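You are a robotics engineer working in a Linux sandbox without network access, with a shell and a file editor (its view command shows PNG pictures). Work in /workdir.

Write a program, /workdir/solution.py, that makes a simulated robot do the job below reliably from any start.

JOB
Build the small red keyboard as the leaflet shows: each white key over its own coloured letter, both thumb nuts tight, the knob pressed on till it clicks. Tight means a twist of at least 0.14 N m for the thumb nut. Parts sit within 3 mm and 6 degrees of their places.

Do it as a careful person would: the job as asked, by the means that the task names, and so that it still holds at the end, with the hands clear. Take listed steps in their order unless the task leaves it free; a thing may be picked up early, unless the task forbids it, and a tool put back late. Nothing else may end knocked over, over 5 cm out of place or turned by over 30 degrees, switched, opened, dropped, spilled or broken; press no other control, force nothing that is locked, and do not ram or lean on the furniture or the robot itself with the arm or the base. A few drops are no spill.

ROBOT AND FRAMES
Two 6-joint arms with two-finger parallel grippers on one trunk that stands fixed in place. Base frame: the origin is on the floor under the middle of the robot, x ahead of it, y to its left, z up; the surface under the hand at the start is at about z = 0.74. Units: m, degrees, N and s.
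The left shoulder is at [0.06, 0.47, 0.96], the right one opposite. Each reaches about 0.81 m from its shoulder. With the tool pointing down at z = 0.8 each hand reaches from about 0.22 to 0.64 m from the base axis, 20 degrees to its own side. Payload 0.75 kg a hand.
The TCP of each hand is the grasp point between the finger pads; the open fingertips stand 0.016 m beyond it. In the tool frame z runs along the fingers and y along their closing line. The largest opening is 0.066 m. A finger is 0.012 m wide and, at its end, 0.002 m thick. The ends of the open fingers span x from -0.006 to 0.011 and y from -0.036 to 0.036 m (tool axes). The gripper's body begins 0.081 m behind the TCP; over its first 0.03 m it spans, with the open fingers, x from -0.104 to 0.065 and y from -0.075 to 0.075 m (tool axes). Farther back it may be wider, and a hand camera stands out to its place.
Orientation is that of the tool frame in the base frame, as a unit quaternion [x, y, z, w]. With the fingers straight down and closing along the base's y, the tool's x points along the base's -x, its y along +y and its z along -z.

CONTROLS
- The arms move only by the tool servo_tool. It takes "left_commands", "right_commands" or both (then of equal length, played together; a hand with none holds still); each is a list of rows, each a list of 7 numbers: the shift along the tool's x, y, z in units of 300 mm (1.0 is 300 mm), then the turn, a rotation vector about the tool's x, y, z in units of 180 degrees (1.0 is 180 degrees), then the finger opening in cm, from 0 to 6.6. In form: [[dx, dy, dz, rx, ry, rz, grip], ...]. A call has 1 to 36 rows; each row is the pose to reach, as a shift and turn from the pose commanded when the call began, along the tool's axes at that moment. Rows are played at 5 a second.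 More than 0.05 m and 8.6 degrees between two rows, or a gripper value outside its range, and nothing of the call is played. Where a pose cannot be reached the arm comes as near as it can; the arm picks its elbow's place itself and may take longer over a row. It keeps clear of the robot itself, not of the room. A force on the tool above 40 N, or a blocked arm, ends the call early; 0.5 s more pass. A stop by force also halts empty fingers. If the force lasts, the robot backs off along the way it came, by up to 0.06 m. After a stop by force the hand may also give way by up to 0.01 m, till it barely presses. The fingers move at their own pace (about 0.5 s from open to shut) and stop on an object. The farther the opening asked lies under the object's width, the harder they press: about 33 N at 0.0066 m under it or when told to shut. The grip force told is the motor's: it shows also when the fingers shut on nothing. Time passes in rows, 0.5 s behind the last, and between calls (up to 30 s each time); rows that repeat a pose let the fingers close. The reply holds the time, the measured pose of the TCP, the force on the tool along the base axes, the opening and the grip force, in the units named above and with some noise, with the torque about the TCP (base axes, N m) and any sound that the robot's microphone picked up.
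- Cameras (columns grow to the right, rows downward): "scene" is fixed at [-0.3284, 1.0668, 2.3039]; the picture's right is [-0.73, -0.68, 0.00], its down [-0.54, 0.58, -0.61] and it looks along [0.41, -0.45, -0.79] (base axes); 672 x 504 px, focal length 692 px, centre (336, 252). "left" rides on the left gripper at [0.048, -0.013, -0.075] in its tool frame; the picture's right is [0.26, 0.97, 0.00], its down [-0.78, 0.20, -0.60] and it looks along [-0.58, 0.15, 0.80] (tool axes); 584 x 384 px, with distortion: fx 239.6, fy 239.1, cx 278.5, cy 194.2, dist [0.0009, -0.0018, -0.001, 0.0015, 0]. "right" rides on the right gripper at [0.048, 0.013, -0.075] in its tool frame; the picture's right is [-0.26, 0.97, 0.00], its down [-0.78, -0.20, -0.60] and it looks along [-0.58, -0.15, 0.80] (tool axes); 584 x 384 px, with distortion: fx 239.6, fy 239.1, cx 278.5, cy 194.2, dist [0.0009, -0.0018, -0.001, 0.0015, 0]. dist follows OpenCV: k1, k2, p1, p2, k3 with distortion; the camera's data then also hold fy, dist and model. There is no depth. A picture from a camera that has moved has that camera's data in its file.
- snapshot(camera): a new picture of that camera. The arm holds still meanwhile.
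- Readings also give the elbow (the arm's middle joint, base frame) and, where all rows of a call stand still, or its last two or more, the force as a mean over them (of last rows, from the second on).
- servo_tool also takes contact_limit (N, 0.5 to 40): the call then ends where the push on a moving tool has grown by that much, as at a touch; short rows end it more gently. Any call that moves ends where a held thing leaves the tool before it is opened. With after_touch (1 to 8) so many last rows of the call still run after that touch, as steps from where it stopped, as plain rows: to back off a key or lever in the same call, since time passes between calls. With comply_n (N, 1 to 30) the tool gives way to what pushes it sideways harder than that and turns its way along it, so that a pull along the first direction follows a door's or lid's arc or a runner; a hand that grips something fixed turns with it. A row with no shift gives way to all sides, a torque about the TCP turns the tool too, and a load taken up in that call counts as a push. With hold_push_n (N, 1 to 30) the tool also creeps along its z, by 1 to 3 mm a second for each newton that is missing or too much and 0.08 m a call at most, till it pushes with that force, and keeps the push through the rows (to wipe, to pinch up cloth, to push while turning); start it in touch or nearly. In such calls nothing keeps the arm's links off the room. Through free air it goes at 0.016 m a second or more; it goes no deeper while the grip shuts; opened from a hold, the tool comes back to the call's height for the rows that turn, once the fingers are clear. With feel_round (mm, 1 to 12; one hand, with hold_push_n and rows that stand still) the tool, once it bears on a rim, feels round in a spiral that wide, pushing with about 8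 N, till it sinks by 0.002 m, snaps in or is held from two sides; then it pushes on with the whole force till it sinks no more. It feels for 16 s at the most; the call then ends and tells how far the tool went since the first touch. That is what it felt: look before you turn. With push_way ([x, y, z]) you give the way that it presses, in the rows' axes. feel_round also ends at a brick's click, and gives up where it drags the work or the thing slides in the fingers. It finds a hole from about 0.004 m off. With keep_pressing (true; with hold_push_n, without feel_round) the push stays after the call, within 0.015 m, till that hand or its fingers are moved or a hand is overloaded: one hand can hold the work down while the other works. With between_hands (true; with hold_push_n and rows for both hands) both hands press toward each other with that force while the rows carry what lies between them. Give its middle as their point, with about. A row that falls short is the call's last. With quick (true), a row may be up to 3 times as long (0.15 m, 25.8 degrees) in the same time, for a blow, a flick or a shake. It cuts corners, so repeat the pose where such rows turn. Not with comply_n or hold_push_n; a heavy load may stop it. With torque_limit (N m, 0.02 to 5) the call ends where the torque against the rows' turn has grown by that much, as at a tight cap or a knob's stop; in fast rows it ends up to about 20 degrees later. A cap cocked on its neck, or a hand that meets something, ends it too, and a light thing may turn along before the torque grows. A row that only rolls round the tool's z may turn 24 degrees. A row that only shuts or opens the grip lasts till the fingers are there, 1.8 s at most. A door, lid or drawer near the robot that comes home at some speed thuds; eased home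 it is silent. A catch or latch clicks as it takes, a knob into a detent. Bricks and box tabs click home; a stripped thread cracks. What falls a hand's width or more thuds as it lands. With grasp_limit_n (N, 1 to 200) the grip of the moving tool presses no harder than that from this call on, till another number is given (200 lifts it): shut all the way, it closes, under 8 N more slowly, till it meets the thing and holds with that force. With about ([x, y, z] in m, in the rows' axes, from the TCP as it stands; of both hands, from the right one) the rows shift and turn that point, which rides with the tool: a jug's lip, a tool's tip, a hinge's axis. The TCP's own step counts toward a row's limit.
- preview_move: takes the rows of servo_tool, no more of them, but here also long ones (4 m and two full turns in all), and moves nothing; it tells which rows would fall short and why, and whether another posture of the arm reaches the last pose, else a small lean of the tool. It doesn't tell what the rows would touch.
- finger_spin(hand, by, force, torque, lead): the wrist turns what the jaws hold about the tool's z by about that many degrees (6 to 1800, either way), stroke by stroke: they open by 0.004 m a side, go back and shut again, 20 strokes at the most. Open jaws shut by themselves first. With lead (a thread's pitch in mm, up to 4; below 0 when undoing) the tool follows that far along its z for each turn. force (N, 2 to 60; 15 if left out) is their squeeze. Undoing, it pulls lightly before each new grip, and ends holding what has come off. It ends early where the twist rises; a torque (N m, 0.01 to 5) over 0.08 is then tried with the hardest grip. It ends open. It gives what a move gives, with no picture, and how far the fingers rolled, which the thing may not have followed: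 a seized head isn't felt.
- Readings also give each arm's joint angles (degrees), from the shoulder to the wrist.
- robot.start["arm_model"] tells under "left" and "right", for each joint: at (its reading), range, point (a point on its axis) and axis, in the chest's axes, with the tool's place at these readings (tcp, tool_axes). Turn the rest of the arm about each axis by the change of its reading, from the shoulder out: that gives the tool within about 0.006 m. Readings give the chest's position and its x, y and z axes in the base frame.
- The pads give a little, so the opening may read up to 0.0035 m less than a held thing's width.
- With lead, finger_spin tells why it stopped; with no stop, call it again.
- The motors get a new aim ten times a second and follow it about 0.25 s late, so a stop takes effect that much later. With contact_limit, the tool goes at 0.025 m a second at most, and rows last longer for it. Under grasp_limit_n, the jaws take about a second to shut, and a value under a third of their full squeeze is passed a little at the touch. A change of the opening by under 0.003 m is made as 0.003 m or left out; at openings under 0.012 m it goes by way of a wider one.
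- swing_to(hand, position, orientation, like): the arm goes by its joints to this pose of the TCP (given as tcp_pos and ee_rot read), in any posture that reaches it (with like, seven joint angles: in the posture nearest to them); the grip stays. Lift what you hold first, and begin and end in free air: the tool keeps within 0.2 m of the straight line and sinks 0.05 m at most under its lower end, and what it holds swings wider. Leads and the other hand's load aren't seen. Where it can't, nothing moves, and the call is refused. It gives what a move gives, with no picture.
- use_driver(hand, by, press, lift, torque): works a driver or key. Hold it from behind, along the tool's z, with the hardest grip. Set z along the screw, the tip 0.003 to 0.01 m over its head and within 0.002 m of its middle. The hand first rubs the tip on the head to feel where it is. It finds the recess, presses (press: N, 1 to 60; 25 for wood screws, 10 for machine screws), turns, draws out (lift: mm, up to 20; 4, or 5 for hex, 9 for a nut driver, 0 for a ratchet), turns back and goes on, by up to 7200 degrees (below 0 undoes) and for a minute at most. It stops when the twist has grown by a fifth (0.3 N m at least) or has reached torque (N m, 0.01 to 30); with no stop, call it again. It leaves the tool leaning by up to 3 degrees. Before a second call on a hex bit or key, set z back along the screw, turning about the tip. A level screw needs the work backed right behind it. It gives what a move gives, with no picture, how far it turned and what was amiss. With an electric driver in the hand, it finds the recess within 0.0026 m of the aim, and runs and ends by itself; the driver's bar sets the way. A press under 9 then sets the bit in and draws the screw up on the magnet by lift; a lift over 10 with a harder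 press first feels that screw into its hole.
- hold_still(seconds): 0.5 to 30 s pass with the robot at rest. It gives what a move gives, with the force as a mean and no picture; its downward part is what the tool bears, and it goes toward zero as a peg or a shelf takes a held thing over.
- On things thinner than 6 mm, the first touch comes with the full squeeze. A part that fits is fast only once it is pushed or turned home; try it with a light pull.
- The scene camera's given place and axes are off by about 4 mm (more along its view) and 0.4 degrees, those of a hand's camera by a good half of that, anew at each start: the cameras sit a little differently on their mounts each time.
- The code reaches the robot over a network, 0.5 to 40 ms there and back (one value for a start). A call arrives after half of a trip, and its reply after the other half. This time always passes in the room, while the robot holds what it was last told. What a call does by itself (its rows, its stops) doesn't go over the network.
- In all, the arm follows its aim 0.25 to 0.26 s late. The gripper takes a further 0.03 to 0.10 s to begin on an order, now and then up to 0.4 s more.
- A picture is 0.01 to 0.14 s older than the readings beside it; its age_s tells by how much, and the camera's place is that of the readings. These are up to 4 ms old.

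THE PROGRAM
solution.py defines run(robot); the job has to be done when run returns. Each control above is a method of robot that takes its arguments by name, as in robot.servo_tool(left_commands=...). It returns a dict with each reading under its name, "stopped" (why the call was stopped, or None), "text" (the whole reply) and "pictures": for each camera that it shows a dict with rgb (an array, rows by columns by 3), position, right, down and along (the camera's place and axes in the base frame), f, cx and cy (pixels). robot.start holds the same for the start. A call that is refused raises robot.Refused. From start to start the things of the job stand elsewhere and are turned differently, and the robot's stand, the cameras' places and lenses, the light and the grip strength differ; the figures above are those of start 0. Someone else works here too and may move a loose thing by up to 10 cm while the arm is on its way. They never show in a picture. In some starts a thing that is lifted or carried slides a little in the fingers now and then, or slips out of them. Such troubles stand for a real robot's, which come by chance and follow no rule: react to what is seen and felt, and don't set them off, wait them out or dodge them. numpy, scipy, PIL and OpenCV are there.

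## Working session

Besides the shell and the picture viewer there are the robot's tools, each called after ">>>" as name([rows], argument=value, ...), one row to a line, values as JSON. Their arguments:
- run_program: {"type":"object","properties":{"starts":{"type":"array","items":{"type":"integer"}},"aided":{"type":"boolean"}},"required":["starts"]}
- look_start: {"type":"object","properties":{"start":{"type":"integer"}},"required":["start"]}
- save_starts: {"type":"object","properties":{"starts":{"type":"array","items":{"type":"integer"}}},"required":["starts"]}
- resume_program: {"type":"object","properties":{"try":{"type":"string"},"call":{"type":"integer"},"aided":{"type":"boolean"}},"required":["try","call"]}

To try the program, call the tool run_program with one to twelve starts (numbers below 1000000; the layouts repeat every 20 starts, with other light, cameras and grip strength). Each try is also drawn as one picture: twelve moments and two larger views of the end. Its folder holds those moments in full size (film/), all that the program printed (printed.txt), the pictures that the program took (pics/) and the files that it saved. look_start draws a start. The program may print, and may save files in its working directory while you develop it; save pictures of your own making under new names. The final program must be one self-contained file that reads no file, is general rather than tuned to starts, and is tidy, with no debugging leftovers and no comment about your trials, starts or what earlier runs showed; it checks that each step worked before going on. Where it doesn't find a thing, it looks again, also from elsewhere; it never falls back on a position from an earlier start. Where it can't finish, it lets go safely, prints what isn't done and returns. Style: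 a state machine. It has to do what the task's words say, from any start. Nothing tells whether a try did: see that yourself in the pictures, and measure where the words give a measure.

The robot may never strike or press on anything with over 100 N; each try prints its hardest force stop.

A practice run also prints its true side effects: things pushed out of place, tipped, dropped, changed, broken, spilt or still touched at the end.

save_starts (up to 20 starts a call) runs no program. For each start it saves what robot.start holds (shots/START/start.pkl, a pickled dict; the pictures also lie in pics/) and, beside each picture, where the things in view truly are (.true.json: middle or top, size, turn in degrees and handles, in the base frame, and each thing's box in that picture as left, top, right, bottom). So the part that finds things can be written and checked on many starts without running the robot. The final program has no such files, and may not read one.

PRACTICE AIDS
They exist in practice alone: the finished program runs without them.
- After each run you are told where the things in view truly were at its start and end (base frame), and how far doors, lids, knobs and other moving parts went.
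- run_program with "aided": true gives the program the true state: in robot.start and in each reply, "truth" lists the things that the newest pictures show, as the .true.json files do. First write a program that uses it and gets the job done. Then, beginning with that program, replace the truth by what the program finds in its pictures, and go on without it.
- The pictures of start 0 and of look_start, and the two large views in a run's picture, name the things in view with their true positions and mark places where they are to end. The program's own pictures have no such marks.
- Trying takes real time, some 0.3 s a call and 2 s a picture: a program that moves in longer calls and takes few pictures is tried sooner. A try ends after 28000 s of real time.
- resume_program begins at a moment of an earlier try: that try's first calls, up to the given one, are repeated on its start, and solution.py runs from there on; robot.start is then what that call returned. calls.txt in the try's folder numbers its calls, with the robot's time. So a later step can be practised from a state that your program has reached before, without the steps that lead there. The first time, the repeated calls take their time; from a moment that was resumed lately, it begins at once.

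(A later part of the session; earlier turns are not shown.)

```bash
cd /workdir; cat src/40_vision.py; cat dev.py; cat x_dev.py; cat t_a.py; cat show.sh
```

```text
# ---------------------------------------------------------------------------
# Vision: a body's pose is fitted to the edges that a picture shows.
# ---------------------------------------------------------------------------

OPPONENT = np.array([[0.33, 0.33, 0.33], [0.7, -0.7, 0.0], [0.4, 0.4, -0.8]])
PROFILE_STEP = 0.5
SCATTER = np.vstack([np.zeros(6), np.random.default_rng(0).normal(size=(47, 6))])


def tone(rgb):
    """Log brightness, redness and yellowness; their differences depend little on light and colour cast."""
    return np.log(np.maximum(rgb, 0) + 12.0) @ OPPONENT.T


class Picture:
    """A picture with its camera's pose and the things that hide a part of it."""

    def __init__(self, data, camera, hidden=()):
        self.rgb = np.asarray(data['rgb'], np.float32)
        self.size = np.array(self.rgb.shape[1::-1])
        self.focal = np.array([data['f'], data.get('fy', data['f'])], float)
        self.centre = np.array([data['cx'], data['cy']], float)
        self.distortion = np.array(data.get('dist', np.zeros(5)), float)
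        self.camera, self.hidden, self.mask = camera, list(hidden), None

    @property
    def eye(self):
        return self.camera[:3, 3]

    def bent(self, flat):
        k1, k2, p1, p2, k3 = self.distortion
        x, y = np.clip(flat[..., 0], -2, 2), np.clip(flat[..., 1], -2, 2)
        r2 = x * x + y * y
        radial = r2 * (k1 + r2 * (k2 + r2 * k3))
        return np.stack([x * radial + 2 * p1 * x * y + p2 * (r2 + 2 * x * x),
                         y * radial + 2 * p2 * x * y + p1 * (r2 + 2 * y * y)], -1)

    def project(self, points):
        local = (points - self.eye) @ self.camera[:3, :3]
        flat = local[..., :2] / np.maximum(local[..., 2:], 1e-3)
        return (flat + self.bent(flat)) * self.focal + self.centre

    def rays(self, pixels):
        flat = (pixels - self.centre) / self.focal
        flat = flat - self.bent(flat)
        return unit(np.concatenate([flat, np.ones_like(flat[..., :1])], -1) @ self.camera[:3, :3].T)

    def inside(self, pixels, margin=3):
        return ((pixels > margin) & (pixels < self.size - 1 - margin)).all(-1)

    def drawn(self, pixels, scene):
        """What a two-dimensional array of pixels should show; glossy black mirrors the ground at a slant."""
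        rays = self.rays(pixels).reshape(-1, 3)
        distance, paint, normal, owner = cast(self.eye, rays, list(scene) + self.hidden)
        slanting = (paint == PAINT_INDEX['ebony']) & (normal[:, 2] < 0.5) & ((normal * rays).sum(1) > -0.5)
        paint = np.where(slanting, PAINT_INDEX['sheen'], paint)
        return [a.reshape(pixels.shape[:2] + a.shape[1:]) for a in (distance, paint, normal, owner)]

    def clear(self):
        """At a quarter of the size: 1 where the hand leaves the view free."""
        if self.mask is None:
            pixels = 4.0 * np.stack(np.meshgrid(*map(np.arange, self.size // 4)), -1)
            self.mask = np.float32(self.drawn(pixels, [])[3] < 0)
        return self.mask

    def colours(self, pixels, image=None):
        """Colours at a two-dimensional array of pixels."""
        return cv2.remap(self.rgb if image is None else image, pixels.astype(np.float32), None,
                         cv2.INTER_CUBIC, borderMode=cv2.BORDER_REPLICATE)


class Edges:
    """The points on a body's edges that should show in a picture, and the edges seen near each of them."""

    def __init__(self, picture, body, T, others, reach):
        self.picture = picture
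        self.choose(body, T, others, reach)
        if len(self.points):
            self.search(reach)

    def choose(self, body, T, others, reach):
        picture = self.picture
        points = apply(T, body.points)
        sight = points - picture.eye
        facing = np.einsum('nkj,nj->nk', body.normals @ T[:3, :3].T, sight) < 0
        pixels = picture.project(points)
        along = (picture.project(points + 0.1 * body.directions @ T[:3, :3].T) - pixels) / 0.1
        distinct = ~body.tiny | (reach <= np.maximum(3, 3 * picture.focal[0] / np.linalg.norm(sight, axis=1)))
        showing = np.where(body.outline, facing.sum(1) == 1, facing.any(1)) & distinct
        index = np.flatnonzero(showing & picture.inside(pixels))
        across = unit(along[index])[:, ::-1] * (1, -1)
        probes = pixels[index, None] + np.array([0, -1.3, 1.3, -4, 4])[:, None] * across[:, None]
        distance, paint, normal, owner = picture.drawn(probes, [(body, T)] + list(others))
        own_distance = np.linalg.norm(sight[index], axis=1)
        covered = (owner > 0) & (distance < own_distance[:, None] - 3)
        same_paint = paint[:, 1] == paint[:, 2]
        folded = (normal[:, 1] * normal[:, 2]).sum(1) < 0.9
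        keep = ((distance[:, 0] > own_distance - 1) & ~covered.any(1) & (~same_paint | folded)
                & (owner[:, 1:3] == 0).any(1))
        self.index = index[keep]
        self.points, self.pixels, self.across = body.points[self.index], pixels[self.index], across[keep]
        self.paints, self.rising = paint[keep, 1:3], normal[keep, 1:3, 2:].clip(0)
        spacing = np.linalg.norm(along[self.index], axis=1) * body.lengths[self.index]
        mirrored = (self.paints == PAINT_INDEX['sheen']).any(1) & (self.paints != PAINT_INDEX['ebony']).all(1)
        self.weight = np.minimum(1, spacing / 4) * np.where(same_paint[keep] | mirrored, 0.25, 1.0)

    def search(self, reach):
        steps = np.arange(-reach - 4, reach + 4.1, PROFILE_STEP)
        line = self.pixels[:, None] + steps[:, None] * self.across[:, None]
        beside = self.across[:, None, ::-1] * (1, -1)
        profile = np.mean([self.picture.colours(line + k * beside) for k in (-1, 0, 1)], axis=0)
        slope = ndimage.gaussian_filter1d(profile, 1.4, axis=1, order=1, mode='nearest') / PROFILE_STEP
        size = np.linalg.norm(slope, axis=2)
        sharp = slope - 0.8 * ndimage.gaussian_filter1d(profile, 5, axis=1, order=1, mode='nearest') / PROFILE_STEP
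        change = (sharp / (ndimage.gaussian_filter1d(profile, 3, axis=1) + 20)) @ OPPONENT.T
        likeness = 0
        bare = self.paints[..., None] == 0
        for ground, glare in product(('table', 'board'), (0, 1)):
            colours = PAINT_COLOURS[self.paints] * (0.6 + 0.4 * self.rising) + glare * GLOSS[self.paints, None] * self.rising
            contrast = np.diff(tone(np.where(bare, 0.85 * np.array(PAINTS[ground]), colours)), axis=1)
            agreement = np.clip(0.4 + (unit(change) * unit(contrast)).sum(2), 0.05, 1)
            agreement = np.where(np.linalg.norm(contrast, axis=2) > 0.3, agreement, 0.7)
            likeness = np.maximum(likeness, agreement * (1 - 0.4 * glare))
        strength = (change ** 2).sum(2)
        strength = likeness * strength / (strength + 0.035 ** 2)
        before, here, after = size[:, :-2], size[:, 1:-1], size[:, 2:]
        peak = (here > before) & (here >= after) & (np.abs(steps[1:-1]) <= reach)
        peak &= here > 0.4 * ndimage.maximum_filter1d(size, 11, axis=1)[:, 1:-1]
        strength = np.where(peak & self.picture.inside(line[:, 1:-1], 1), strength[:, 1:-1], 0)
        place = steps[1:-1] + PROFILE_STEP * np.clip(0.5 * (before - after) / (before + after - 2 * here - 1e-9), -1, 1)
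        best = np.argsort(-strength, axis=1)[:, :4]
        self.places, self.strengths = np.take_along_axis(place, best, 1), np.take_along_axis(strength, best, 1)

    def jacobian(self, T):
        """Pixels across each edge for a twist of the body in its own frame."""
        to_camera = inverse(self.picture.camera) @ T
        local = apply(to_camera, self.points)
        scaled = self.across * self.picture.focal / local[:, 2:]
        gradient = np.c_[scaled, -(scaled * local[:, :2]).sum(1) / local[:, 2]] @ to_camera[:3, :3]
        return np.c_[gradient, np.cross(self.points, gradient)]


class Fit:
    """A fitted pose; score is the share of the expected edges that were found, extent their amount."""

    def __init__(self, T, information=np.zeros((6, 6)), score=0.0, extent=0.0):
        self.pose, self.information, self.score, self.extent = T, information, score, extent


def attraction(off, strengths, spread):
    """For each point: how far off its likely edge lies (pixels), and how sure that edge is."""
    chance = strengths * np.exp(-0.5 * (off / spread) ** 2)
    total = chance.sum(-1)
    return (chance * off).sum(-1) / (total + 1e-12), total / (total + 0.15)


def fit(pictures, body, guess, prior, others=(), reach=10):
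    """Fit a body's pose within reach pixels of a guess; prior is the information on its lying there."""
    T = guess
    for reach, draws in ((reach, SCATTER), (5, SCATTER[:16]), (3, SCATTER[:1])):
        views = [view for view in (Edges(picture, body, T, others, reach) for picture in pictures) if len(view.points)]
        if not views:
            return Fit(guess)
        J, weight, places, strengths = map(np.concatenate, zip(*(
            (view.jacobian(T), view.weight, view.places, view.strengths) for view in views)))
        squares, strayed = (J[:, :, None] * J[:, None]).reshape(-1, 36), to_twist(inverse(guess) @ T)
        leeway = prior + (weight @ squares).reshape(6, 6) / weight.sum() / (reach / 3) ** 2
        twists = draws @ np.linalg.inv(np.linalg.cholesky(leeway))
        for spread in np.geomspace(max(reach / 4, 1), 0.8, 9):
            miss, sure = attraction(places - (twists @ J.T)[..., None], strengths, spread)
            trust = weight * sure / (0.5 + 0.5 * spread) ** 2
            information = (trust @ squares).reshape(-1, 6, 6)
            pull = (trust * miss) @ J - (twists + strayed) @ prior
            twists = twists + np.linalg.solve(information + prior, pull[..., None])[..., 0]
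        best = np.argmax(sure @ weight - 0.5 * ((twists + strayed) @ prior * (twists + strayed)).sum(1))
        T = T @ from_twist(twists[best])
    return Fit(T, information[best], sure[best] @ weight / weight.sum(), weight.sum())


import glob,pickle,sys,time,json
_src=''.join(open(f).read() for f in sorted(glob.glob('/workdir/src/[0-9]*.py')))
open('/workdir/lib.py','w').write(_src)
from lib import *
np.set_printoptions(precision=2, suppress=True, linewidth=170)
from mont import mont
def read_camera(p): return pose(Rotation.from_matrix(np.array([p['right'],p['down'],p['along']]).T).as_matrix(),np.array(p['position'])*1000)
def read_tool(r,side): return pose(Rotation.from_quat(r[side+'_ee_rot']).as_matrix(),np.array(r[side+'_tcp_pos'])*1000)
def mm(T): T=T.copy(); T[:3,3]*=1000; return T
def tw(T): t=to_twist(T); return np.r_[t[:3],np.degrees(t[3:])]
def draw(pic,things,others=(),s=2,gamma=0.75,box=None,label=None):
    im=cv2.resize(((np.clip(pic.rgb[...,::-1],0,255)/255)**gamma*255).astype('u1'),None,fx=s,fy=s,interpolation=cv2.INTER_CUBIC)
    for i,(b,T) in enumerate(things):
        e=Edges(pic,b,T,list(things[:i])+list(things[i+1:])+list(others),3)
        if not len(e.points): continue
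        m,sure=attraction(e.places,e.strengths,0.8)
        for p,su in zip(e.pixels,sure):
            cv2.circle(im,tuple(int(round(x*16)) for x in (p+.5)*s-.5),int(8*s**.5),(0,255,0) if su>0.5 else (0,0,255),-1,cv2.LINE_AA,4)
    if pic.size[1]==384: im=np.ascontiguousarray(im[::-1,::-1])
    if box: im=np.ascontiguousarray(im[int(box[1]*s):int(box[3]*s),int(box[0]*s):int(box[2]*s)])
    if label is not None: cv2.putText(im,str(label),(5,20),0,0.6,(0,255,255),2)
    return im
def sheet(ims,name='v/a.png',cols=2): mont(ims,'/workdir/'+name,1,cols,rot=False)
def param_fit(make,par,items,iters=8,sig=2.0,verbose=True):
    """items: dicts with pics, T, prior, others, key. make(par,key)->Body. Joint fit of par and poses."""
    par=dict(par); names=list(par); p0=np.array([par[n] for n in names]); keys={it['key'] for it in items}
    for k in range(iters):
        B={key:make(par,key) for key in keys}; dB={}
        for key in keys:
            d=[]
            for n in names:
                b=make({**par,n:par[n]+1e-4},key)
                d.append((b.points-B[key].points)/1e-4 if b.points.shape==B[key].points.shape else 0*B[key].points)
            dB[key]=np.array(d)
        H=np.eye(len(names))/sig**2; g=-(np.array([par[n] for n in names])-p0)/sig**2; sp=max(0.8,2.0*0.7**k); back=[]; sc=[]
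        for it in items:
            it.setdefault('anchor',it['T']); A=np.zeros((6+len(names),)*2); b=np.zeros(6+len(names)); fo=ex=1e-9
            for pic in it['pics']:
                e=Edges(pic,B[it['key']],it['T'],it.get('others',()),np.ceil(2*sp+1))
                if not len(e.points): continue
                m,su=attraction(e.places,e.strengths,sp); J=e.jacobian(it['T']); J=np.c_[J,np.einsum('nj,pnj->np',J[:,:3],dB[it['key']][:,e.index])]
                w=e.weight*su/0.7**2; A+=J.T@(J*w[:,None]); b+=J.T@(w*m); fo+=e.weight@su; ex+=e.weight.sum()
            A[:6,:6]+=it['prior']; b[:6]-=it['prior']@to_twist(inverse(it['anchor'])@it['T']); Ai=np.linalg.inv(A[:6,:6])
            H+=A[6:,6:]-A[6:,:6]@Ai@A[:6,6:]; g+=b[6:]-A[6:,:6]@Ai@b[:6]; back.append((Ai,A[:6,6:],b[:6])); it['score']=fo/ex
        d=np.linalg.solve(H,g)*1.3
        for n,x in zip(names,d): par[n]+=x
        for it,(Ai,A,b) in zip(items,back): it['T']=it['T']@from_twist(Ai@(b-A@d))
    sd=np.sqrt(np.diag(np.linalg.inv(H)))
    if verbose: print(' '.join('%s=%.2f(%.2f)'%(n,par[n],s) for n,s in zip(names,sd))); print('scores',np.array([it['score'] for it in items]))
    return par
def finger_blocks(gap,m=2.5):
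    out=[]
    for sg in (1,-1):
        y=lambda a,b:sorted((sg*(gap/2+a),sg*(gap/2+b)))
        out.append(Piece(rectangle(-17-m,25+m,*y(2,27+m),-58),rectangle(3-m,12+m,*y(-m,2+m),16+m),'finger',edges=None))
        out.append(Piece(rectangle(-17-m,34,*y(3.5,27+m),-58),rectangle(0,31,*y(1.5,27+m),-38),'finger',edges=None))
        out.append(Piece(rectangle(-20,25,*y(4,27+m),-90),rectangle(-17-m,25,*y(4,27+m),-58),'finger',edges=None))
    return Body(out)
import os
class Rb: pass
def load(run):
    log=pickle.load(open(f'/workdir/runs/{run}/log.pkl','rb')); f=f'/workdir/runs/{run}/data.pkl'
    return log,(pickle.load(open(f,'rb')) if os.path.exists(f) else None)
def picture_of(log,d):
    data=list(log[d['i']][2]['pictures'].values())[0]
    p=Picture(data,d['camera'],[(finger_body(d['gap']),d['tool'])]); p.tool=d['tool']; return p
sys.modules['<run_path>']=sys.modules['lib']
def survey(run):
    log,D=load(run); B=pickle.load(open(glob.glob(f'/workdir/runs/{run}/state_*.pkl')[0],'rb'))['B']
    P=[picture_of(log,d) for d in D if d['tag']=='survey']
    for p,d in zip(P,D): p.side=d['side']
    return log,B,P
def bgr(c,gamma=.75): return ((np.clip(c[...,::-1],0,255)/255)**gamma*255).astype('u1')
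def _set(s, d): s.__dict__.update(d); s.rgb = d['rgb'].astype('f4')
Picture.__setstate__=_set
def state(run,k=-1): return pickle.load(open(sorted(glob.glob(f'/workdir/runs/{run}/state_*.pkl'),key=lambda f:int(f.split('_')[-1][:-4]))[k],'rb'))
def looks(run): return {d['n']:d for d in pickle.load(open(f'/workdir/runs/{run}/looks.pkl','rb'))}
def calls(run): return {c[0]:c for c in pickle.load(open(f'/workdir/runs/{run}/calls.pkl','rb'))}
def pic(run,n,L=None):
    L=L or looks(run); d=L[n]; fs=sorted(glob.glob(f'/workdir/runs/{run}/pics/*.png'),key=lambda f:int(os.path.basename(f).split('_')[0])); f=fs[list(L).index(n)-len(L)][:-4]; j=json.load(open(f+'.json')); j['rgb']=cv2.imread(f+'.png')[...,::-1]
    p=Picture(j,d['camera'],[(finger_body(d['gap']),d['tool'])]); p.tool=d['tool']; p.d=d; p.case=Thing('case',d['case']); p.things=[Thing(k,T) for k,T,s in d['things']]
    for t,(k,T,s) in zip(p.things,d['things']): t.seat=inverse(d['case'])@T if s else None
    p.part=d['part'] and min([t for t in p.things if t.kind==d['part'][0]] or [Thing(*d['part'])],key=lambda t:np.linalg.norm(t.pose-d['part'][1])); return p
def raw_pic(run,n,L):
    fs=sorted(glob.glob(f'/workdir/runs/{run}/pics/*.png'),key=lambda f:int(os.path.basename(f).split('_')[0])); f=fs[list(L).index(n)-len(L)][:-4]; j=json.load(open(f+'.json')); j['rgb']=cv2.imread(f+'.png')[...,::-1]; return j
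def fake_bench(start):
    r=Rb(); r.start=pickle.load(open(f'/workdir/shots/{start}/start.pkl','rb')); return Bench(r),r
def survey_of(run):
    """bench after the survey, its areas, and the true parts"""
    L=looks(run); C=calls(run); b,_=state(run,1); B=b.bench; areas=[]
    for arm,side in zip(B.arms,(-1,1)):
        ns=[n for n in L if L[n]['state']=='survey' and L[n]['side']==arm.side]; P=[pic(run,n,L) for n in ns]
        for p,n in zip(P,ns):
            arm.read(C[n-1][4]); p.joints=arm.joints; p.fingers=finger_body(arm.gap); p.n=n; arm.placed(p)
        areas.append((P,apply(B.case.pose,(320*side,0,BOARD)),220))
    true={}
    for n in L:
        if L[n]['state']=='survey':
            for t in C[n][4].get('truth',[]): true[tuple(np.round(np.array(t['centre'])*100))]=t
    return B,areas,list(true.values())
# development harness: logs, light records of pictures, saved states
import pickle, time, traceback, sys, types, copy, functools, os
np.set_printoptions(precision=1, suppress=True, linewidth=170)
RESUME = RESUME_PATH
ONLY = ONLY_KINDS
class Dev: n = 0; state = ''; looks = []; out = open('dev.txt', 'w'); builder = None; calls = []
def log(*a): print(*a, file=Dev.out, flush=True)
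def tw(T): t = to_twist(T); return np.r_[t[:3], np.degrees(t[3:])]
class Recorder:
    def __init__(s, robot): s.robot, s.start, s.Refused = robot, robot.start, robot.Refused
    def __getattr__(s, name):
        if name.startswith('__'): raise AttributeError(name)
        def call(**kw):
            t = time.time(); r = getattr(s.robot, name)(**kw); Dev.n += 1
            Dev.calls.append((Dev.n, Dev.state, name, kw, {k: v for k, v in r.items() if k not in ('pictures', 'text')}, time.time() - t))
            if r.get('heard') or r.get('stopped'): log('      [%d]' % Dev.n, r.get('heard', ''), (r.get('stopped') or '')[:130])
            return r
        return call
    def __reduce__(s): return (str, ('robot',))
def share_module():
    mod = types.ModuleType(__name__); mod.__dict__.update(globals()); sys.modules[__name__] = mod
def _get(s): d = dict(s.__dict__); d['rgb'] = s.rgb.astype('u1'); return d
def _set(s, d): s.__dict__.update(d); s.rgb = d['rgb'].astype('f4')
Picture.__getstate__, Picture.__setstate__ = _get, _set
def wrap(cls, name, before=None, after=None):
    f = getattr(cls, name) if cls else globals()[name]
    @functools.wraps(f)
    def g(*a, **k):
        m = before(*a, **k) if before else None
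        r = f(*a, **k)
        if after: after(m, r, *a, **k)
        return r
    setattr(cls, name, g) if cls else globals().__setitem__(name, g)
def note_look(m, p, arm):
    B = Dev.builder.bench
    Dev.looks.append(dict(n=Dev.n, state=Dev.state, side=arm.side, camera=p.camera, tool=p.tool, gap=arm.gap, case=B.case.pose, things=[(t.kind, t.pose, t.seat is not None) for t in B.things], part=Dev.builder.part and (Dev.builder.part.kind, Dev.builder.part.pose)))
wrap(Arm, 'look', after=note_look)
def enter(name):
    def before(b):
        Dev.state = name
        if name in ('choose', 'draw_near', 'search', 'survey', 'recover', 'run_down', 'tighten', 'thread', 'press', 'finish', 'align', 'find_nut'):
            share_module(); c = copy.copy(b); c.picture = c.mishaps = None; c.bench = copy.copy(b.bench); c.resume = b.resume.__name__
            if name != 'survey': c.bench.sightings = []
            pickle.dump((c, name), open(f'state_{Dev.n}.pkl', 'wb'))
        log('%d %s%s' % (Dev.n, name.upper(), ' ' + b.step.name if name == 'choose' and b.steps else ''))
    return before
for _n in [n for n in 'calibrate survey draw_near search choose inspect pick hand_over set_down align insert check press thread find_nut run_down tighten recover give_up finish review regrip'.split() if hasattr(Builder, n)]: wrap(Builder, _n, enter(_n))
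def note_plan(m, pl, b, part):
    if pl is None: return log('    no plan', part.kind, part.middle)
    log('    plan', part.kind, part.middle, 'tilt %.0f' % degrees_between(part.pose[:3, 2], Z), pl.arm.side, 'cost %.1f' % pl.cost, 'tips', apply(pl.grasp.tool, TIP), 'pitch %.0f' % degrees_between(pl.grasp.tool[:3, 2], -Z), 'open %.0f' % pl.grasp.opening, '' if pl.rest is None else 'rest %s tilt %.0f' % (pl.rest[:3, 3], degrees_between(pl.rest[:3, 2], Z)))
wrap(Builder, 'plan_for', after=note_plan)
wrap(Arm, 'settle', lambda *a: Dev.n, lambda m, r, arm, T, g, tol: log('    settle %d calls %.2f' % (Dev.n - m, arm.off(T, g))))
wrap(Arm, 'grip', after=lambda m, r, arm, o, **k: o == 0 and Dev.state == 'pick' and log('    gap %.1f' % arm.gap, 'at', tw(inverse(Dev.builder.part.pose @ Dev.builder.plan.grasp.tool) @ arm.tool)))
def note_fit(m, f, pictures, body, guess, *a, **k):
    who = sys._getframe(2).f_code.co_name
    who = 'see_load' if who == 'fitted' and sys._getframe(3).f_code.co_name == 'see_load' and 'found' not in sys._getframe(3).f_locals else who
    if who in ('see_load', 'follow_case', 'seen_in_seat', 'hand_over'): log('    [%d] %s %.2f/%d' % (Dev.n, who, f.score, f.extent), tw(inverse(guess) @ f.pose))
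wrap(None, 'fit', after=note_fit)
def note_part(m, f, pictures, kind, guess, *a, **k):
    if sys._getframe(2).f_code.co_name == 'pick': log('    [%d] hover %.2f/%d' % (Dev.n, f.score, f.extent), tw(inverse(guess) @ f.pose))
wrap(None, 'fit_part', after=note_part)
def note_reading(m, f, pictures, thing, scene, ground, doubting):
    if sys._getframe(2).f_code.co_name == 'examine': log('    [%d] seen %s %.2f/%d' % (Dev.n, thing.kind, f.score, f.extent), thing.middle, tw(inverse(thing.pose) @ f.pose))
wrap(None, 'best_reading', after=note_reading)
wrap(Builder, 'see_load', after=lambda m, r, b, arm: log('    held', r, tw(inverse(b.plan.grasp.tool) @ inverse(arm.held))))
wrap(Builder, 'off_seat', after=lambda m, r, *a: log('    off seat', np.array(r)))
wrap(Builder, 'stroke', None, lambda m, r, b, *a: log('    [%d] stroke' % Dev.n, np.array(a), 'turned %.0f' % (a[0] - np.degrees(b.bench.left.joints[5])), r, 'tips', apply(inverse(b.bench.case.pose @ b.step.seat) @ b.bench.left.tool, TIP)))
wrap(Bench, 'take_stock', lambda B, *a: list(B.things), lambda m, r, B, *a: log('    stock', len(B.things), [(t.kind, t.middle.round().astype(int).tolist(), int(degrees_between(t.pose[:3, 2], Z))) for t in B.things if t not in m]))
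wrap(Bench, 'look_closer', lambda B, *a: list(B.things), lambda m, r, B, *a: log('    closer', len(B.things), [(t.kind, t.middle.round().astype(int).tolist(), int(degrees_between(t.pose[:3, 2], Z))) for t in B.things if t not in m], 'missing', B.missing()))
wrap(Bench, 'examine', lambda B, arm, part, d: part.pose, lambda m, r, B, arm, part, d: (r[1].score < 0.6 or not upright(r[1].pose)) and log('    examined %s %.2f' % (part.kind, r[1].score), Thing(part.kind, r[1].pose).middle, 'tilt %.0f' % degrees_between(r[1].pose[:3, 2], Z)))
wrap(Bench, 'revise', lambda B, *a: list(B.things), lambda m, r, B, *a: log('    forgot', [t.kind for t in m if t not in B.things]))
wrap(Bench, 'sight_keys', after=lambda m, r, B, *a: log('    offsets', [np.degrees(x.offsets) for x in B.arms], len(B.sightings)))
DROPS = DROP_SHARE
def dropping(pick):
    @functools.wraps(pick)
    def g(b):
        nxt = pick(b); arm = b.plan.arm
        if not hasattr(Dev, 'rng'): Dev.rng = np.random.default_rng(int(abs(arm.tool[0, 3]) * 1000)); Dev.dropped = []
        if arm.load and Dev.rng.random() < DROPS and Dev.dropped.count(b.step.name) < 2:
            Dev.dropped.append(b.step.name); r = Dev.rng
            T = shift(z=r.uniform(20, 65)) @ turned_about(arm.tool[:3, 3], turn(unit(np.r_[r.normal(size=2), 0]), r.uniform(0, 18))) @ arm.tool
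            T = b.bench.raised(arm, T, 0)
            if arm.posture(T) is not None:
                arm.move(T, pace=10); log('    DROP', b.part.kind, b.part.middle); load, arm.load = arm.load, None
                arm.grip(arm.gap + 6); arm.load = load; arm.grip(0)
        return nxt
    return g
if DROPS: Builder.pick = dropping(Builder.pick)
_print = print
def print(*a, **k):
    if 'file' not in k: _print('!!!', Dev.n, *a, file=Dev.out, flush=True)
    else: _print(*a, **k)
def run(robot):
    rec = Recorder(robot); t = time.time(); c = time.process_time()
    try:
        if RESUME:
            share_module(); b, name = pickle.load(open('/workdir/runs/' + RESUME, 'rb')); Dev.n = int(RESUME.split('_')[-1][:-4])
            b.mishaps = (Trouble, rec.Refused, ValueError, cv2.error); b.resume = getattr(b, b.resume); b.steps = [s for s in STEPS if s.name in [q.name for q in b.steps]]; b.failed = []; b.__dict__.setdefault('rounds', 0); b.__dict__.setdefault('unsure', [])
            for a in b.bench.arms: a.robot = rec; a.read(robot.start)
            b.calibrate = getattr(b, name)
        else:
            b = Builder(rec); b.steps = [s for s in b.steps if ONLY is None or s.kind in ONLY]
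        Dev.builder = b; b.run()
    except BaseException: log(traceback.format_exc()); _print(traceback.format_exc()[-500:])
    finally:
        pickle.dump(Dev.looks, open('looks.pkl', 'wb')); pickle.dump(Dev.calls, open('calls.pkl', 'wb'))
        _print('sim %.0f' % Dev.calls[-1][4].get('time_s', 0), 'calls', Dev.n, 'real %.0f cpu %.0f' % (time.time() - t, time.process_time() - c), 'left', len(b.steps), 'troubles', open('dev.txt').read().count('!!!') - 1)
from dev import *
ims=[]
for run,ns in (('034_start160',(816,819)),('034_start198',(1092,1095)),('034_start199',(732,735))):
    L=looks(run); C=calls(run); P=[pic(run,n,L) for n in ns]
    c={'034_start160':(365,-80),'034_start198':(353,-15),'034_start199':(326,11)}[run]
    print(run,[(np.round(np.array(t['centre'])*1000).tolist(),t['yaw'],t.get('tilt')) for t in C[ns[1]][4]['truth'] if np.linalg.norm(np.array(t['centre'][:2])*1000-c)<40])
    known=P[0].things+[P[0].case]; sc=scene_of(known)
    op=suspects([(P,np.r_[c,746],30)],['black'],known,lambda p:746,True)
    for f,t in op[:4]:
        g=fit(P,t.body,t.pose,LYING,sc,5)
        print('  %.2f'%f.score,t.middle,'t%.0f'%degrees_between(t.pose[:3,2],Z),'edges %.2f'%g.score,'out %.2f'%standing_out(P,t.body,t.pose,sc),[round(standing_out([p],t.body,t.pose,sc),2) for p in P],'mark %.2f'%mark_agreement(P,'black',t.pose,sc))
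    t=op[0][1]
    for p in P:
        px=p.size-p.project(t.middle); ims.append(draw(p,[(t.body,t.pose)],sc,s=2.5,box=(max(0,px[0]-110),max(0,px[1]-80),max(0,px[0]-110)+220,max(0,px[1]-80)+160),label=run[-3:]))
sheet(ims,cols=3)
#!/bin/bash
# show.sh RUN from to : dev.txt lines between two call numbers
awk -v a=$2 -v b=$3 '{n=-1} /^[0-9]+ /{n=$1} /^!!! /{n=$2} n>=0{c=n} c>=a&&c<=b' runs/$1/dev.txt | cut -c1-190
```

```bash
cd /workdir; grep -n "thumb nut\|DROP nut" runs/034_start161/dev.txt | head; ./show.sh 034_start161 930 1240 | head -120
```

```text
591:1033 CHOOSE left thumb nut
632:1139 CHOOSE right thumb nut
641:    DROP nut [313.1 -14.2 804.2]
648:1172 CHOOSE right thumb nut
921:!!! 1997 Not done: right thumb nut, knob
938 CHOOSE black key 5
    plan black [368.7 -10.  761.5] tilt 0 left cost 0.0 tips [ 0.  -8.  16.5] pitch 0 open 25 
938 INSPECT
    [944] seen black 0.74/85 [368.7 -10.  761.5] [ 1.2  3.5 -0.7  0.2  0.8  0.3]
    plan black [370.9 -12.9 760.9] tilt 1 left cost 0.1 tips [ 0.  -8.  16.5] pitch 0 open 25 
944 PICK
    [948] hover 0.79/101 [ 0.4 -0.5  1.   0.9 -0.2  0.5]
    settle 3 calls 0.28
    gap 11.1 at [-0.6  1.8  0.7 -0.3  0.  -0.2]
954 ALIGN
    [959] see_load 0.76/78 [-0.1  1.3 -1.2 -0.2  0.3 -0.5]
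    held True [ 0.8 -0.  -0.5  0.3 -0.2 -0.5]
    [959] follow_case 0.75/519 [ 0.5 -0.6 -0.3 -0.  -0.1 -0.1]
    settle 2 calls 0.48
961 INSERT
    off seat [1.3 0.6]
    [965] see_load 0.77/75 [ 0.1 -0.2  0.3 -0.3 -0.1  0.1]
    held True [ 0.7  0.  -0.1  0.2 -0.5 -0.4]
    off seat [0.6 1.3]
967 CHECK
    [971] follow_case 0.73/1052 [-0.3  0.2 -0.3 -0.  -0.   0.1]
    [971] seen_in_seat 0.72/84 [-0.1 -0.5  0.5  1.9 -0.1  0.3]
    off seat [0.5 1.6]
    off seat [0.5 1.6]
971 CHOOSE rail
    plan rail [305.4 603.8 753.6] tilt 2 left cost 1.7 tips [ 0. 65.  4.] pitch 0 open 36 
971 INSPECT
    [974] seen rail 0.80/209 [305.4 603.8 753.6] [-0.4 -1.7 -2.1  0.1  2.5 -0.1]
    plan rail [305.5 605.5 751.4] tilt 0 left cost 1.6 tips [ 0. 65.  4.] pitch 0 open 36 
974 PICK
    [978] hover 0.74/226 [ 0.7  0.5 -0.8 -0.3 -1.2  0. ]
    settle 1 calls 0.29
    gap 21.1 at [ 0.9  0.4  0.6 -0.1  0.2  0. ]
    DROP rail [303.6 607.2 808.3]
!!! 985 pick: the part has slipped from the fingers
985 RECOVER
987 SEARCH
    forgot []
    [1000] seen rail 0.80/188 [305.2 608.5 751.2] [ 0.2 -0.4 -0.  -0.  -0.1  0. ]
    closer 17 [('rail', [305, 609, 751], 0)] missing []
1000 CHOOSE rail
    plan rail [305.1 608.8 751.2] tilt 0 left cost 1.6 tips [ 0. 65.  4.] pitch 0 open 36 
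1000 INSPECT
    [1003] seen rail 0.80/208 [305.1 608.8 751.2] [-0.   0.   0.1 -0.  -0.2 -0.1]
    plan rail [305.1 608.8 751.3] tilt 0 left cost 1.6 tips [ 0. 65.  4.] pitch 0 open 36 
1003 PICK
    [1007] hover 0.73/229 [ 0.5  0.2 -0.5 -0.3 -1.1 -0. ]
    settle 2 calls 0.40
    gap 21.1 at [ 0.9  0.2 -0.1  0.1  0.2 -0.1]
1012 ALIGN
    [1019] see_load 0.77/168 [-0.5  0.1  2.3  0.5 -1.2 -0.1]
    held True [ 1.   0.8  3.   1.2 -0.5 -0.1]
    [1019] follow_case 0.70/502 [ 0.2  0.  -0.9  0.  -0.1 -0.3]
    settle 3 calls 0.50
1022 INSERT
    off seat [ 0.5 -1.1]
    [1026] see_load 0.72/163 [ 0.1  0.  -0.3  0.   0.1  0.1]
    held True [ 1.   0.6  2.7  1.1 -0.5 -0. ]
    off seat [ 0.2 -0.6]
1028 CHECK
    [1033] follow_case 0.74/742 [ 0.4 -0.3 -0.4 -0.1 -0.   0.2]
    [1033] seen_in_seat 0.78/150 [ 0.5 -0.   0.6 -0.1 -0.1  0. ]
    off seat [0.6 0.8]
    off seat [0.6 0.8]
1033 CHOOSE left thumb nut
    plan nut [297.6  21.3 755.1] tilt 0 left cost 0.0 tips [0. 0. 4.] pitch 0 open 36 
1033 INSPECT
    [1036] seen nut 0.75/36 [297.6  21.3 755.1] [-0.7  0.7 -1.2  0.1 -0.2  0.3]
    plan nut [296.9  22.1 754. ] tilt 0 left cost 0.0 tips [0. 0. 4.] pitch 0 open 36 
1036 PICK
    [1040] hover 0.75/39 [ 0.4 -0.2  0.4  0.1 -0.  -0. ]
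    settle 2 calls 0.65
    gap 21.6 at [-1.7 -0.   0.1  0.1 -0.1 -0. ]
1045 ALIGN
    [1052] see_load 0.81/35 [0.3 0.7 0.2 1.1 0.1 0. ]
    held True [-1.4  0.3  0.4  0.1  1.1  0. ]
    [1052] follow_case 0.70/670 [-0.8  0.6  0.1 -0.1 -0.  -0.1]
    settle 5 calls 0.50
1057 THREAD
    [1061] see_load 0.72/36 [-0.1  0.1  0.3 -0.7 -0.2  0. ]
    held True [-1.1  0.2  0.6 -0.1  0.4  0. ]
    off seat [ 0.3 -0.4]
1062 RUN_DOWN
    [1068] stroke [125.    0.  285.    8.2   0.1] turned 285 False tips [ 0.3 -0.1  6.2]
    [1072] stroke [125.    0.  285.    8.2   0.1] turned 285 False tips [-1.  -0.1  5.7]
    [1076] stroke [125.    0.  285.    8.2   0.1] turned 285 False tips [-0.7 -0.8  5.7]
    [1080] stroke [125.    0.  285.    8.2   0.1] turned 285 False tips [-1.1  0.2  5.4]
    [1084] stroke [125.    0.  285.    8.2   0.1] turned 285 False tips [-0.3  0.2  5.3]
    [1088] stroke [125.    0.  285.    8.2   0.1] turned 285 False tips [-0.5 -0.4  5.3]
      [1091]  stopped in row 26 (left hand): the torque grew by the amount asked; the commanded pose is now the measured one
    [1092] stroke [125.    0.  285.    8.2   0.1] turned 199 True tips [-0.5 -0.7  5.2]
1092 TIGHTEN
    [1094] follow_case 0.71/643 [-0.5 -0.2 -0.1  0.  -0.1 -0.1]
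    [1100] stroke [-110.     2.5   15.     1.5    0.5] turned 14 False tips [ 1.2 -2.7  4.7]
    [1108] stroke [-70.    2.5  15.    1.5   0.5] turned 14 False tips [2.5 0.7 6.2]
    [1114] stroke [-30.    2.5  15.    1.5   0.5] turned 15 False tips [1.2 0.4 5.9]
    [1120] stroke [10.   2.5 15.   1.5  0.5] turned 15 False tips [0.  1.4 6.3]
      [1125]  stopped in row 4 (left hand): the torque grew by the amount asked; the commanded pose is now the measured one
    [1126] stroke [50.   2.5 24.   1.5  0.2] turned 2 True tips [0.  0.5 5.3]
    [1134] stroke [120.    2.5  12.    1.5   0.5] turned 12 False tips [-1.7 -2.3  5.4]
1135 CHECK
    [1139] follow_case 0.75/561 [ 0.8  0.4 -1.5 -0.1 -0.   0.2]
    [1139] seen_in_seat 0.79/38 [-0.2 -0.2  0.2  1.9 -0.1 -0. ]
    off seat [0.3 0.2]
    off seat [0.3 0.2]
1139 CHOOSE right thumb nut
    plan nut [313.8 -17.2 755.1] tilt 0 left cost 0.0 tips [0. 0. 4.] pitch 0 open 36 
1139 INSPECT
    [1142] seen nut 0.76/36 [313.8 -17.2 755.1] [ 0.3 -0.5 -0.7  0.1 -0.1 -0.1]
    plan nut [314.1 -17.7 754.3] tilt 0 left cost 0.0 tips [0. 0. 4.] pitch 0 open 36 
1142 PICK
    [1146] hover 0.80/38 [-0.1 -0.3 -0.1  0.2  0.  -0. ]
    settle 2 calls 0.65
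    gap 21.9 at [ 0.2 -0.6  0.   0.1  0.2  0.3]
    DROP nut [313.1 -14.2 804.2]
!!! 1154 pick: the part has slipped from the fingers
1154 RECOVER
1156 SEARCH
    forgot []
    [1172] seen nut 0.80/35 [311.4  18.6 755.1] [-1.  -0.8 -1.1  0.7  3.2 -0.4]
```

```bash
cd /workdir; cat src/50_arm.py
```

```text
# ---------------------------------------------------------------------------
# The arms. Their joints read off by small constant angles, which pictures of
# the case reveal, and rest short of their aim by what friction holds back.
# ---------------------------------------------------------------------------

JOINTS = [0, 1, 3, 4, 5, 6]
DOWN = turn(Y, 180)
FRICTION = np.radians([0.25, 0.52, 0.38, 0.08, 0.1, 0.28])
RUN_UP = np.radians([0.7, -1.3, -0.9, -1.7, 2.2, 2.0])
EASING = (1, 1, 0.5, 0.25, 0.12, 0.06, 0.03, 0)
FULLY_OPEN, EMPTY_GAP, HOVER, BACK_OFF = 66.0, 5.0, 35.0, 55.0
TWIST_WEIGHT = np.r_[np.ones(3), np.full(3, 200.0 ** 2)]


class Trouble(Exception):
    """A step went otherwise than planned."""


class Stopped(Trouble):
    """An arm did not get to the end of a move."""


def read_pose(axes, position):
    return pose(Rotation.from_matrix(np.array(axes, float).T).as_matrix(), 1000 * np.array(position))


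def camera_of(data):
    return read_pose([data['right'], data['down'], data['along']], data['position'])


def finger_body(gap):
    """The fingers in the tool's frame, as the hand's camera sees them."""
    def ring(corners, z, side):
        return [(x, side * (gap / 2 + y), z) for x, y in corners[::side]]

    blade = [(-31, 8), (16, 6.5), (24.5, 34), (-31, 34)], -58, [(-3.5, 0.2), (10, 0.2), (10, 2.3), (-3.5, 2.3)], 16.3
    knuckle = [(0, 8), (24, 8), (24, 31), (0, 31)], -58, [(0, 8), (25, 8), (25, 31), (0, 31)], -41
    return Body([Piece(ring(*part[:2], side), ring(*part[2:], side), 'finger', edges=None)
                 for part, side in product((blade, knuckle), (1, -1))])


class Chain:
    """An arm's kinematics."""

    def __init__(self, start, side):
        model, chest = start['arm_model'][side], read_pose(start['chest axes'], start['chest position'])
        self.zero, self.limits = (np.radians(np.array(model[key])[JOINTS]) for key in ('at', 'range'))
        self.points = apply(chest, 1000 * np.array(model['point'])[JOINTS])
        self.axes = unit(np.array(model['axis'])[JOINTS]) @ chest[:3, :3].T
        self.tool = chest @ read_pose(model['tool_axes'], model['tcp'])
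        shoulder, elbow, wrist = self.points[[1, 2, 4]]
        self.shoulder, self.wrist = shoulder, apply(inverse(self.tool), wrist)
        self.span = np.linalg.norm(elbow - shoulder) + np.linalg.norm(wrist - elbow)

    def forward(self, joints):
        """The tool's pose and its Jacobian."""
        R, at, axes, points = np.eye(3), np.zeros(3), [], []
        for axis, point, angle in zip(self.axes, self.points, joints - self.zero):
            axes.append(R @ axis)
            points.append(R @ point + at)
            R = R @ rotation(axis * angle)
            at = points[-1] - R @ point
        T = pose(R, at) @ self.tool
        return T, np.vstack([np.cross(axes, T[:3, 3] - points).T, np.transpose(axes)])

    def at(self, joints):
        return self.forward(joints)[0]

    def spare_reach(self, T):
        return self.span - np.linalg.norm(T[..., :3, :] @ np.r_[self.wrist, 1] - self.shoulder, axis=-1)

    def solve(self, T, near=None):
        """The joints for a pose of the tool, or None."""
        if near is None:
            swing = heading(apply(T, self.wrist) - self.shoulder) - heading(self.points[4] - self.shoulder)
            near = np.radians([np.degrees(self.zero[0]) + wrapped(swing) * self.axes[0, 2], 30, 60, 0, 80, 0])
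            here, J = self.forward(near)
            near[5] = np.radians(heading(here[:3, :3].T @ T[:3, 0])) * (J[3:, 5] @ here[:3, 2])
            joints = self.solve(T, near)
            return None if joints is None else np.r_[joints[:5], np.radians(wrapped(np.degrees(joints[5])))]
        joints = np.array(near)
        for _ in range(25):
            here, J = self.forward(joints)
            miss = np.r_[T[:3, 3] - here[:3, 3], cv2.Rodrigues(T[:3, :3] @ here[:3, :3].T)[0].ravel()]
            step = np.linalg.solve(J.T @ (J * TWIST_WEIGHT[:, None]) + 1e-2 * np.eye(6), J.T @ (TWIST_WEIGHT * miss))
            joints += step * min(1, 0.4 / (np.abs(step).max() + 1e-12))
            if np.abs(step).max() < 1e-4:
                return joints if np.abs(miss[:3]).max() < 0.3 else None
        return None


class Arm:
    def __init__(self, robot, side):
        self.robot, self.side = robot, side
        self.chain = Chain(robot.start, side)
        self.offsets, self.opening = np.zeros(6), FULLY_OPEN
        self.load, self.held = None, np.eye(4)
        self.read(robot.start)
        self.aim = self.joints.copy()
        self.told_mount = inverse(self.chain.at(self.joints)) @ camera_of(robot.start['pictures'][side])
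        self.mount = self.told_mount

    def read(self, reply):
        """Take in a reply; the joint angles are sharpened by the more finely given pose."""
        self.reply = reply
        joints = np.radians(np.array(self.reading('joint angles'))[JOINTS])
        here, J = self.chain.forward(joints)
        told = pose(Rotation.from_quat(self.reading('ee_rot')).as_matrix(), 1000 * np.array(self.reading('tcp_pos')))
        miss = np.r_[told[:3, 3] - here[:3, 3], rotation_vector(told @ here.T)]
        weight = stiffness(0.12, 0.05)
        self.joints = joints + np.linalg.solve(J.T @ weight @ J + np.eye(6) / np.radians(0.04) ** 2, J.T @ weight @ miss)
        self.gap = 1000 * self.reading('finger_gap')
        if self.load:
            self.load.pose = self.tool @ self.held

    def reading(self, name):
        return self.reply[f'{self.side}_{name}']

    @property
    def tool(self):
        return self.chain.at(self.joints + self.offsets)

    def posture(self, T, spare=7.0):
        """Joint readings that put the tool at T, well away from limits and singular postures; or None."""
        joints = self.chain.solve(T) if self.chain.spare_reach(T) > spare else None
        if joints is None:
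            return None
        joints = joints - self.offsets
        room = np.minimum(joints - self.chain.limits[:, 0], self.chain.limits[:, 1] - joints).min()
        return joints if room > np.radians(2) and joints[4] > np.radians(15) else None

    def reaches(self, T):
        """Whether the tool gets to a pose from above."""
        return all(self.posture(shift(z=height) @ T, 5) is not None for height in (0, HOVER))

    def rolled(self, T, degrees):
        """The pose T, turned about the tool's z so that the last joint reads so much."""
        joints = self.chain.solve(T)
        if joints is None:
            raise Trouble('a pose is out of reach')
        return self.chain.at(np.r_[joints[:5], np.radians(degrees) + self.offsets[5]])

    def line(self, first, last, pace):
        """Joint readings along a straight line between two postures, pace mm apart."""
        ends = [self.chain.at(joints)[:3, 3] for joints in (first, last)]
        change = last - first
        swing = np.abs(change[[0, 3, 5]]).sum() + abs(change[[1, 2, 4]].sum())
        count = int(max(np.linalg.norm(ends[1] - ends[0]), np.degrees(swing) * 5) / pace) + 1
        path = []
        for share in np.arange(1, count) / count:
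            joints = first + share * change
            straight = self.chain.solve(pose(self.chain.at(joints), ends[0] + share * (ends[1] - ends[0])), joints)
            path.append(joints if straight is None else straight)
        return path + [last]

    def aims_for(self, path):
        """Aims that lead a path by each joint's friction, at most a row apart; and which joints move."""
        aims, before, lean = [self.aim], self.joints, np.zeros(6)
        for joints in path:
            moving = np.abs(joints - before) > np.radians(0.1)
            lean, before = np.where(moving, np.sign(joints - before), lean), np.where(moving, joints, before)
            distance, angle = apart(self.chain.at(aims[-1]), self.chain.at(joints + lean * FRICTION))
            aims += list(np.linspace(aims[-1], joints + lean * FRICTION, int(max(distance / 44, angle / 7.8)) + 2)[1:])
        return aims[1:], lean != 0

    def follow(self, path, learn=1.0, **options):
        """Play a path of joint readings; learn is the share of the final miss that later moves allow for."""
        aims, moved = self.aims_for(path)
        while aims:
            origin, rows = inverse(self.chain.at(self.aim)), []
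            while aims and len(rows) < 19:
                self.aim = aims.pop(0)
                twist = to_twist(origin @ self.chain.at(self.aim))
                rows.append([*map(float, twist[:3] / 300), *map(float, twist[3:] / np.pi), self.opening / 10])
            if not self.play(rows + rows[-1:], **options):
                raise Stopped(f'the {self.side} arm was stopped: {self.reply["stopped"] or "out of reach"}')
        self.aim = self.aim + learn * moved * (self.joints - path[-1])

    def play(self, rows, **options):
        """One servo call; tells whether it ran to its end."""
        self.read(self.robot.servo_tool(**{f'{self.side}_commands': rows}, **options))
        short = self.reply['stopped'] or any('out of reach' in key for key in self.reply)
        self.aim = self.joints if short else self.aim
        if self.load and self.gap < EMPTY_GAP:
            raise Trouble('the part has slipped from the fingers')
        return not short

    def joints_for(self, T):
        joints = self.posture(T, spare=2.0)
        if joints is None:
            raise Trouble('a pose is out of reach')
        return joints

    def move(self, *poses, pace=32.0, learn=1.0, **options):
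        path = [self.joints]
        for T in poses:
            path += self.line(path[-1], self.joints_for(T), pace)
        self.follow(path[1:], learn, **options)

    def off(self, T, guides):
        """How far sideways the worst of some points of the tool's frame is from where T has it."""
        return np.linalg.norm((apply(self.tool, guides) - apply(T, guides))[:, :2], axis=1).max()

    def settle(self, T, guides, tolerance):
        """Ease down to a pose, always the same way, until the joints' scatter leaves the guides within tolerance."""
        joints = self.joints_for(T)
        for attempt in range(14):
            self.follow([joints + share * RUN_UP for share in EASING], learn=0.4 + 0.4 / (1 + attempt))
            if self.off(T, guides) < tolerance * (1 + attempt / 10) and abs(self.tool[2, 3] - T[2, 3]) < 1.5:
                return
        raise Trouble('the hand does not come to rest where it should')

    def relax(self):
        """Aim at where the joints are, so that they do not creep on when the arm is shaken."""
        self.follow([self.joints], learn=0)

    def nudge(self, T):
        self.move(T, pace=1.5, learn=0.4)
        self.relax()

    def roll(self, degrees, step, **options):
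        """Turn the last joint alone, clockwise seen from above; tells whether it went all the way."""
        turns = np.linspace(0, degrees, int(abs(degrees) / step) + 2)[1:]
        rows = [[0.0] * 5 + [float(angle / 180), self.opening / 10] for angle in turns]
        self.aim = self.aim - np.radians(degrees) * np.eye(6)[5]
        return self.play(rows + rows[-1:], **options)

    def roll_to(self, degrees):
        if abs(np.degrees(self.joints[5]) - degrees) > 5:
            self.roll(np.degrees(self.joints[5]) - degrees, 23)

    def push(self, force):
        """Press along the tool's z; tells whether something snapped in."""
        self.play([[0.0] * 6 + [self.opening / 10]] * 15, hold_push_n=force)
        self.aim = self.joints
        return any(sound in str(self.reply.get('heard')) for sound in ('snap', 'click'))

    def grip(self, opening, **options):
        self.opening = float(np.clip(opening, 0, FULLY_OPEN))
        self.play([[0.0] * 6 + [self.opening / 10]] * 3, **options)

    def look(self):
        self.read(self.robot.hold_still(seconds=0.5))
        picture = Picture(self.robot.snapshot(camera=self.side)['pictures'][self.side], np.eye(4))
        picture.arm, picture.joints, picture.fingers = self, self.joints, finger_body(self.gap)
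        return self.placed(picture)

    def placed(self, picture):
        """Give a picture the place that the present calibration puts it at."""
        picture.tool = self.chain.at(picture.joints + self.offsets)
        picture.camera, picture.hidden = picture.tool @ self.mount, [(picture.fingers, picture.tool)]
        return picture

    def viewpoint(self, target, yaw, tilt, distance):
        """The tool's pose that shows a point in the part of the picture that the fingers leave free."""
        R = turn(Z, yaw) @ turn(Y, tilt) @ DOWN
        return shift(*target) @ R @ shift(*-apply(self.mount, distance * unit(np.array([0, -0.3, 1]))))
```

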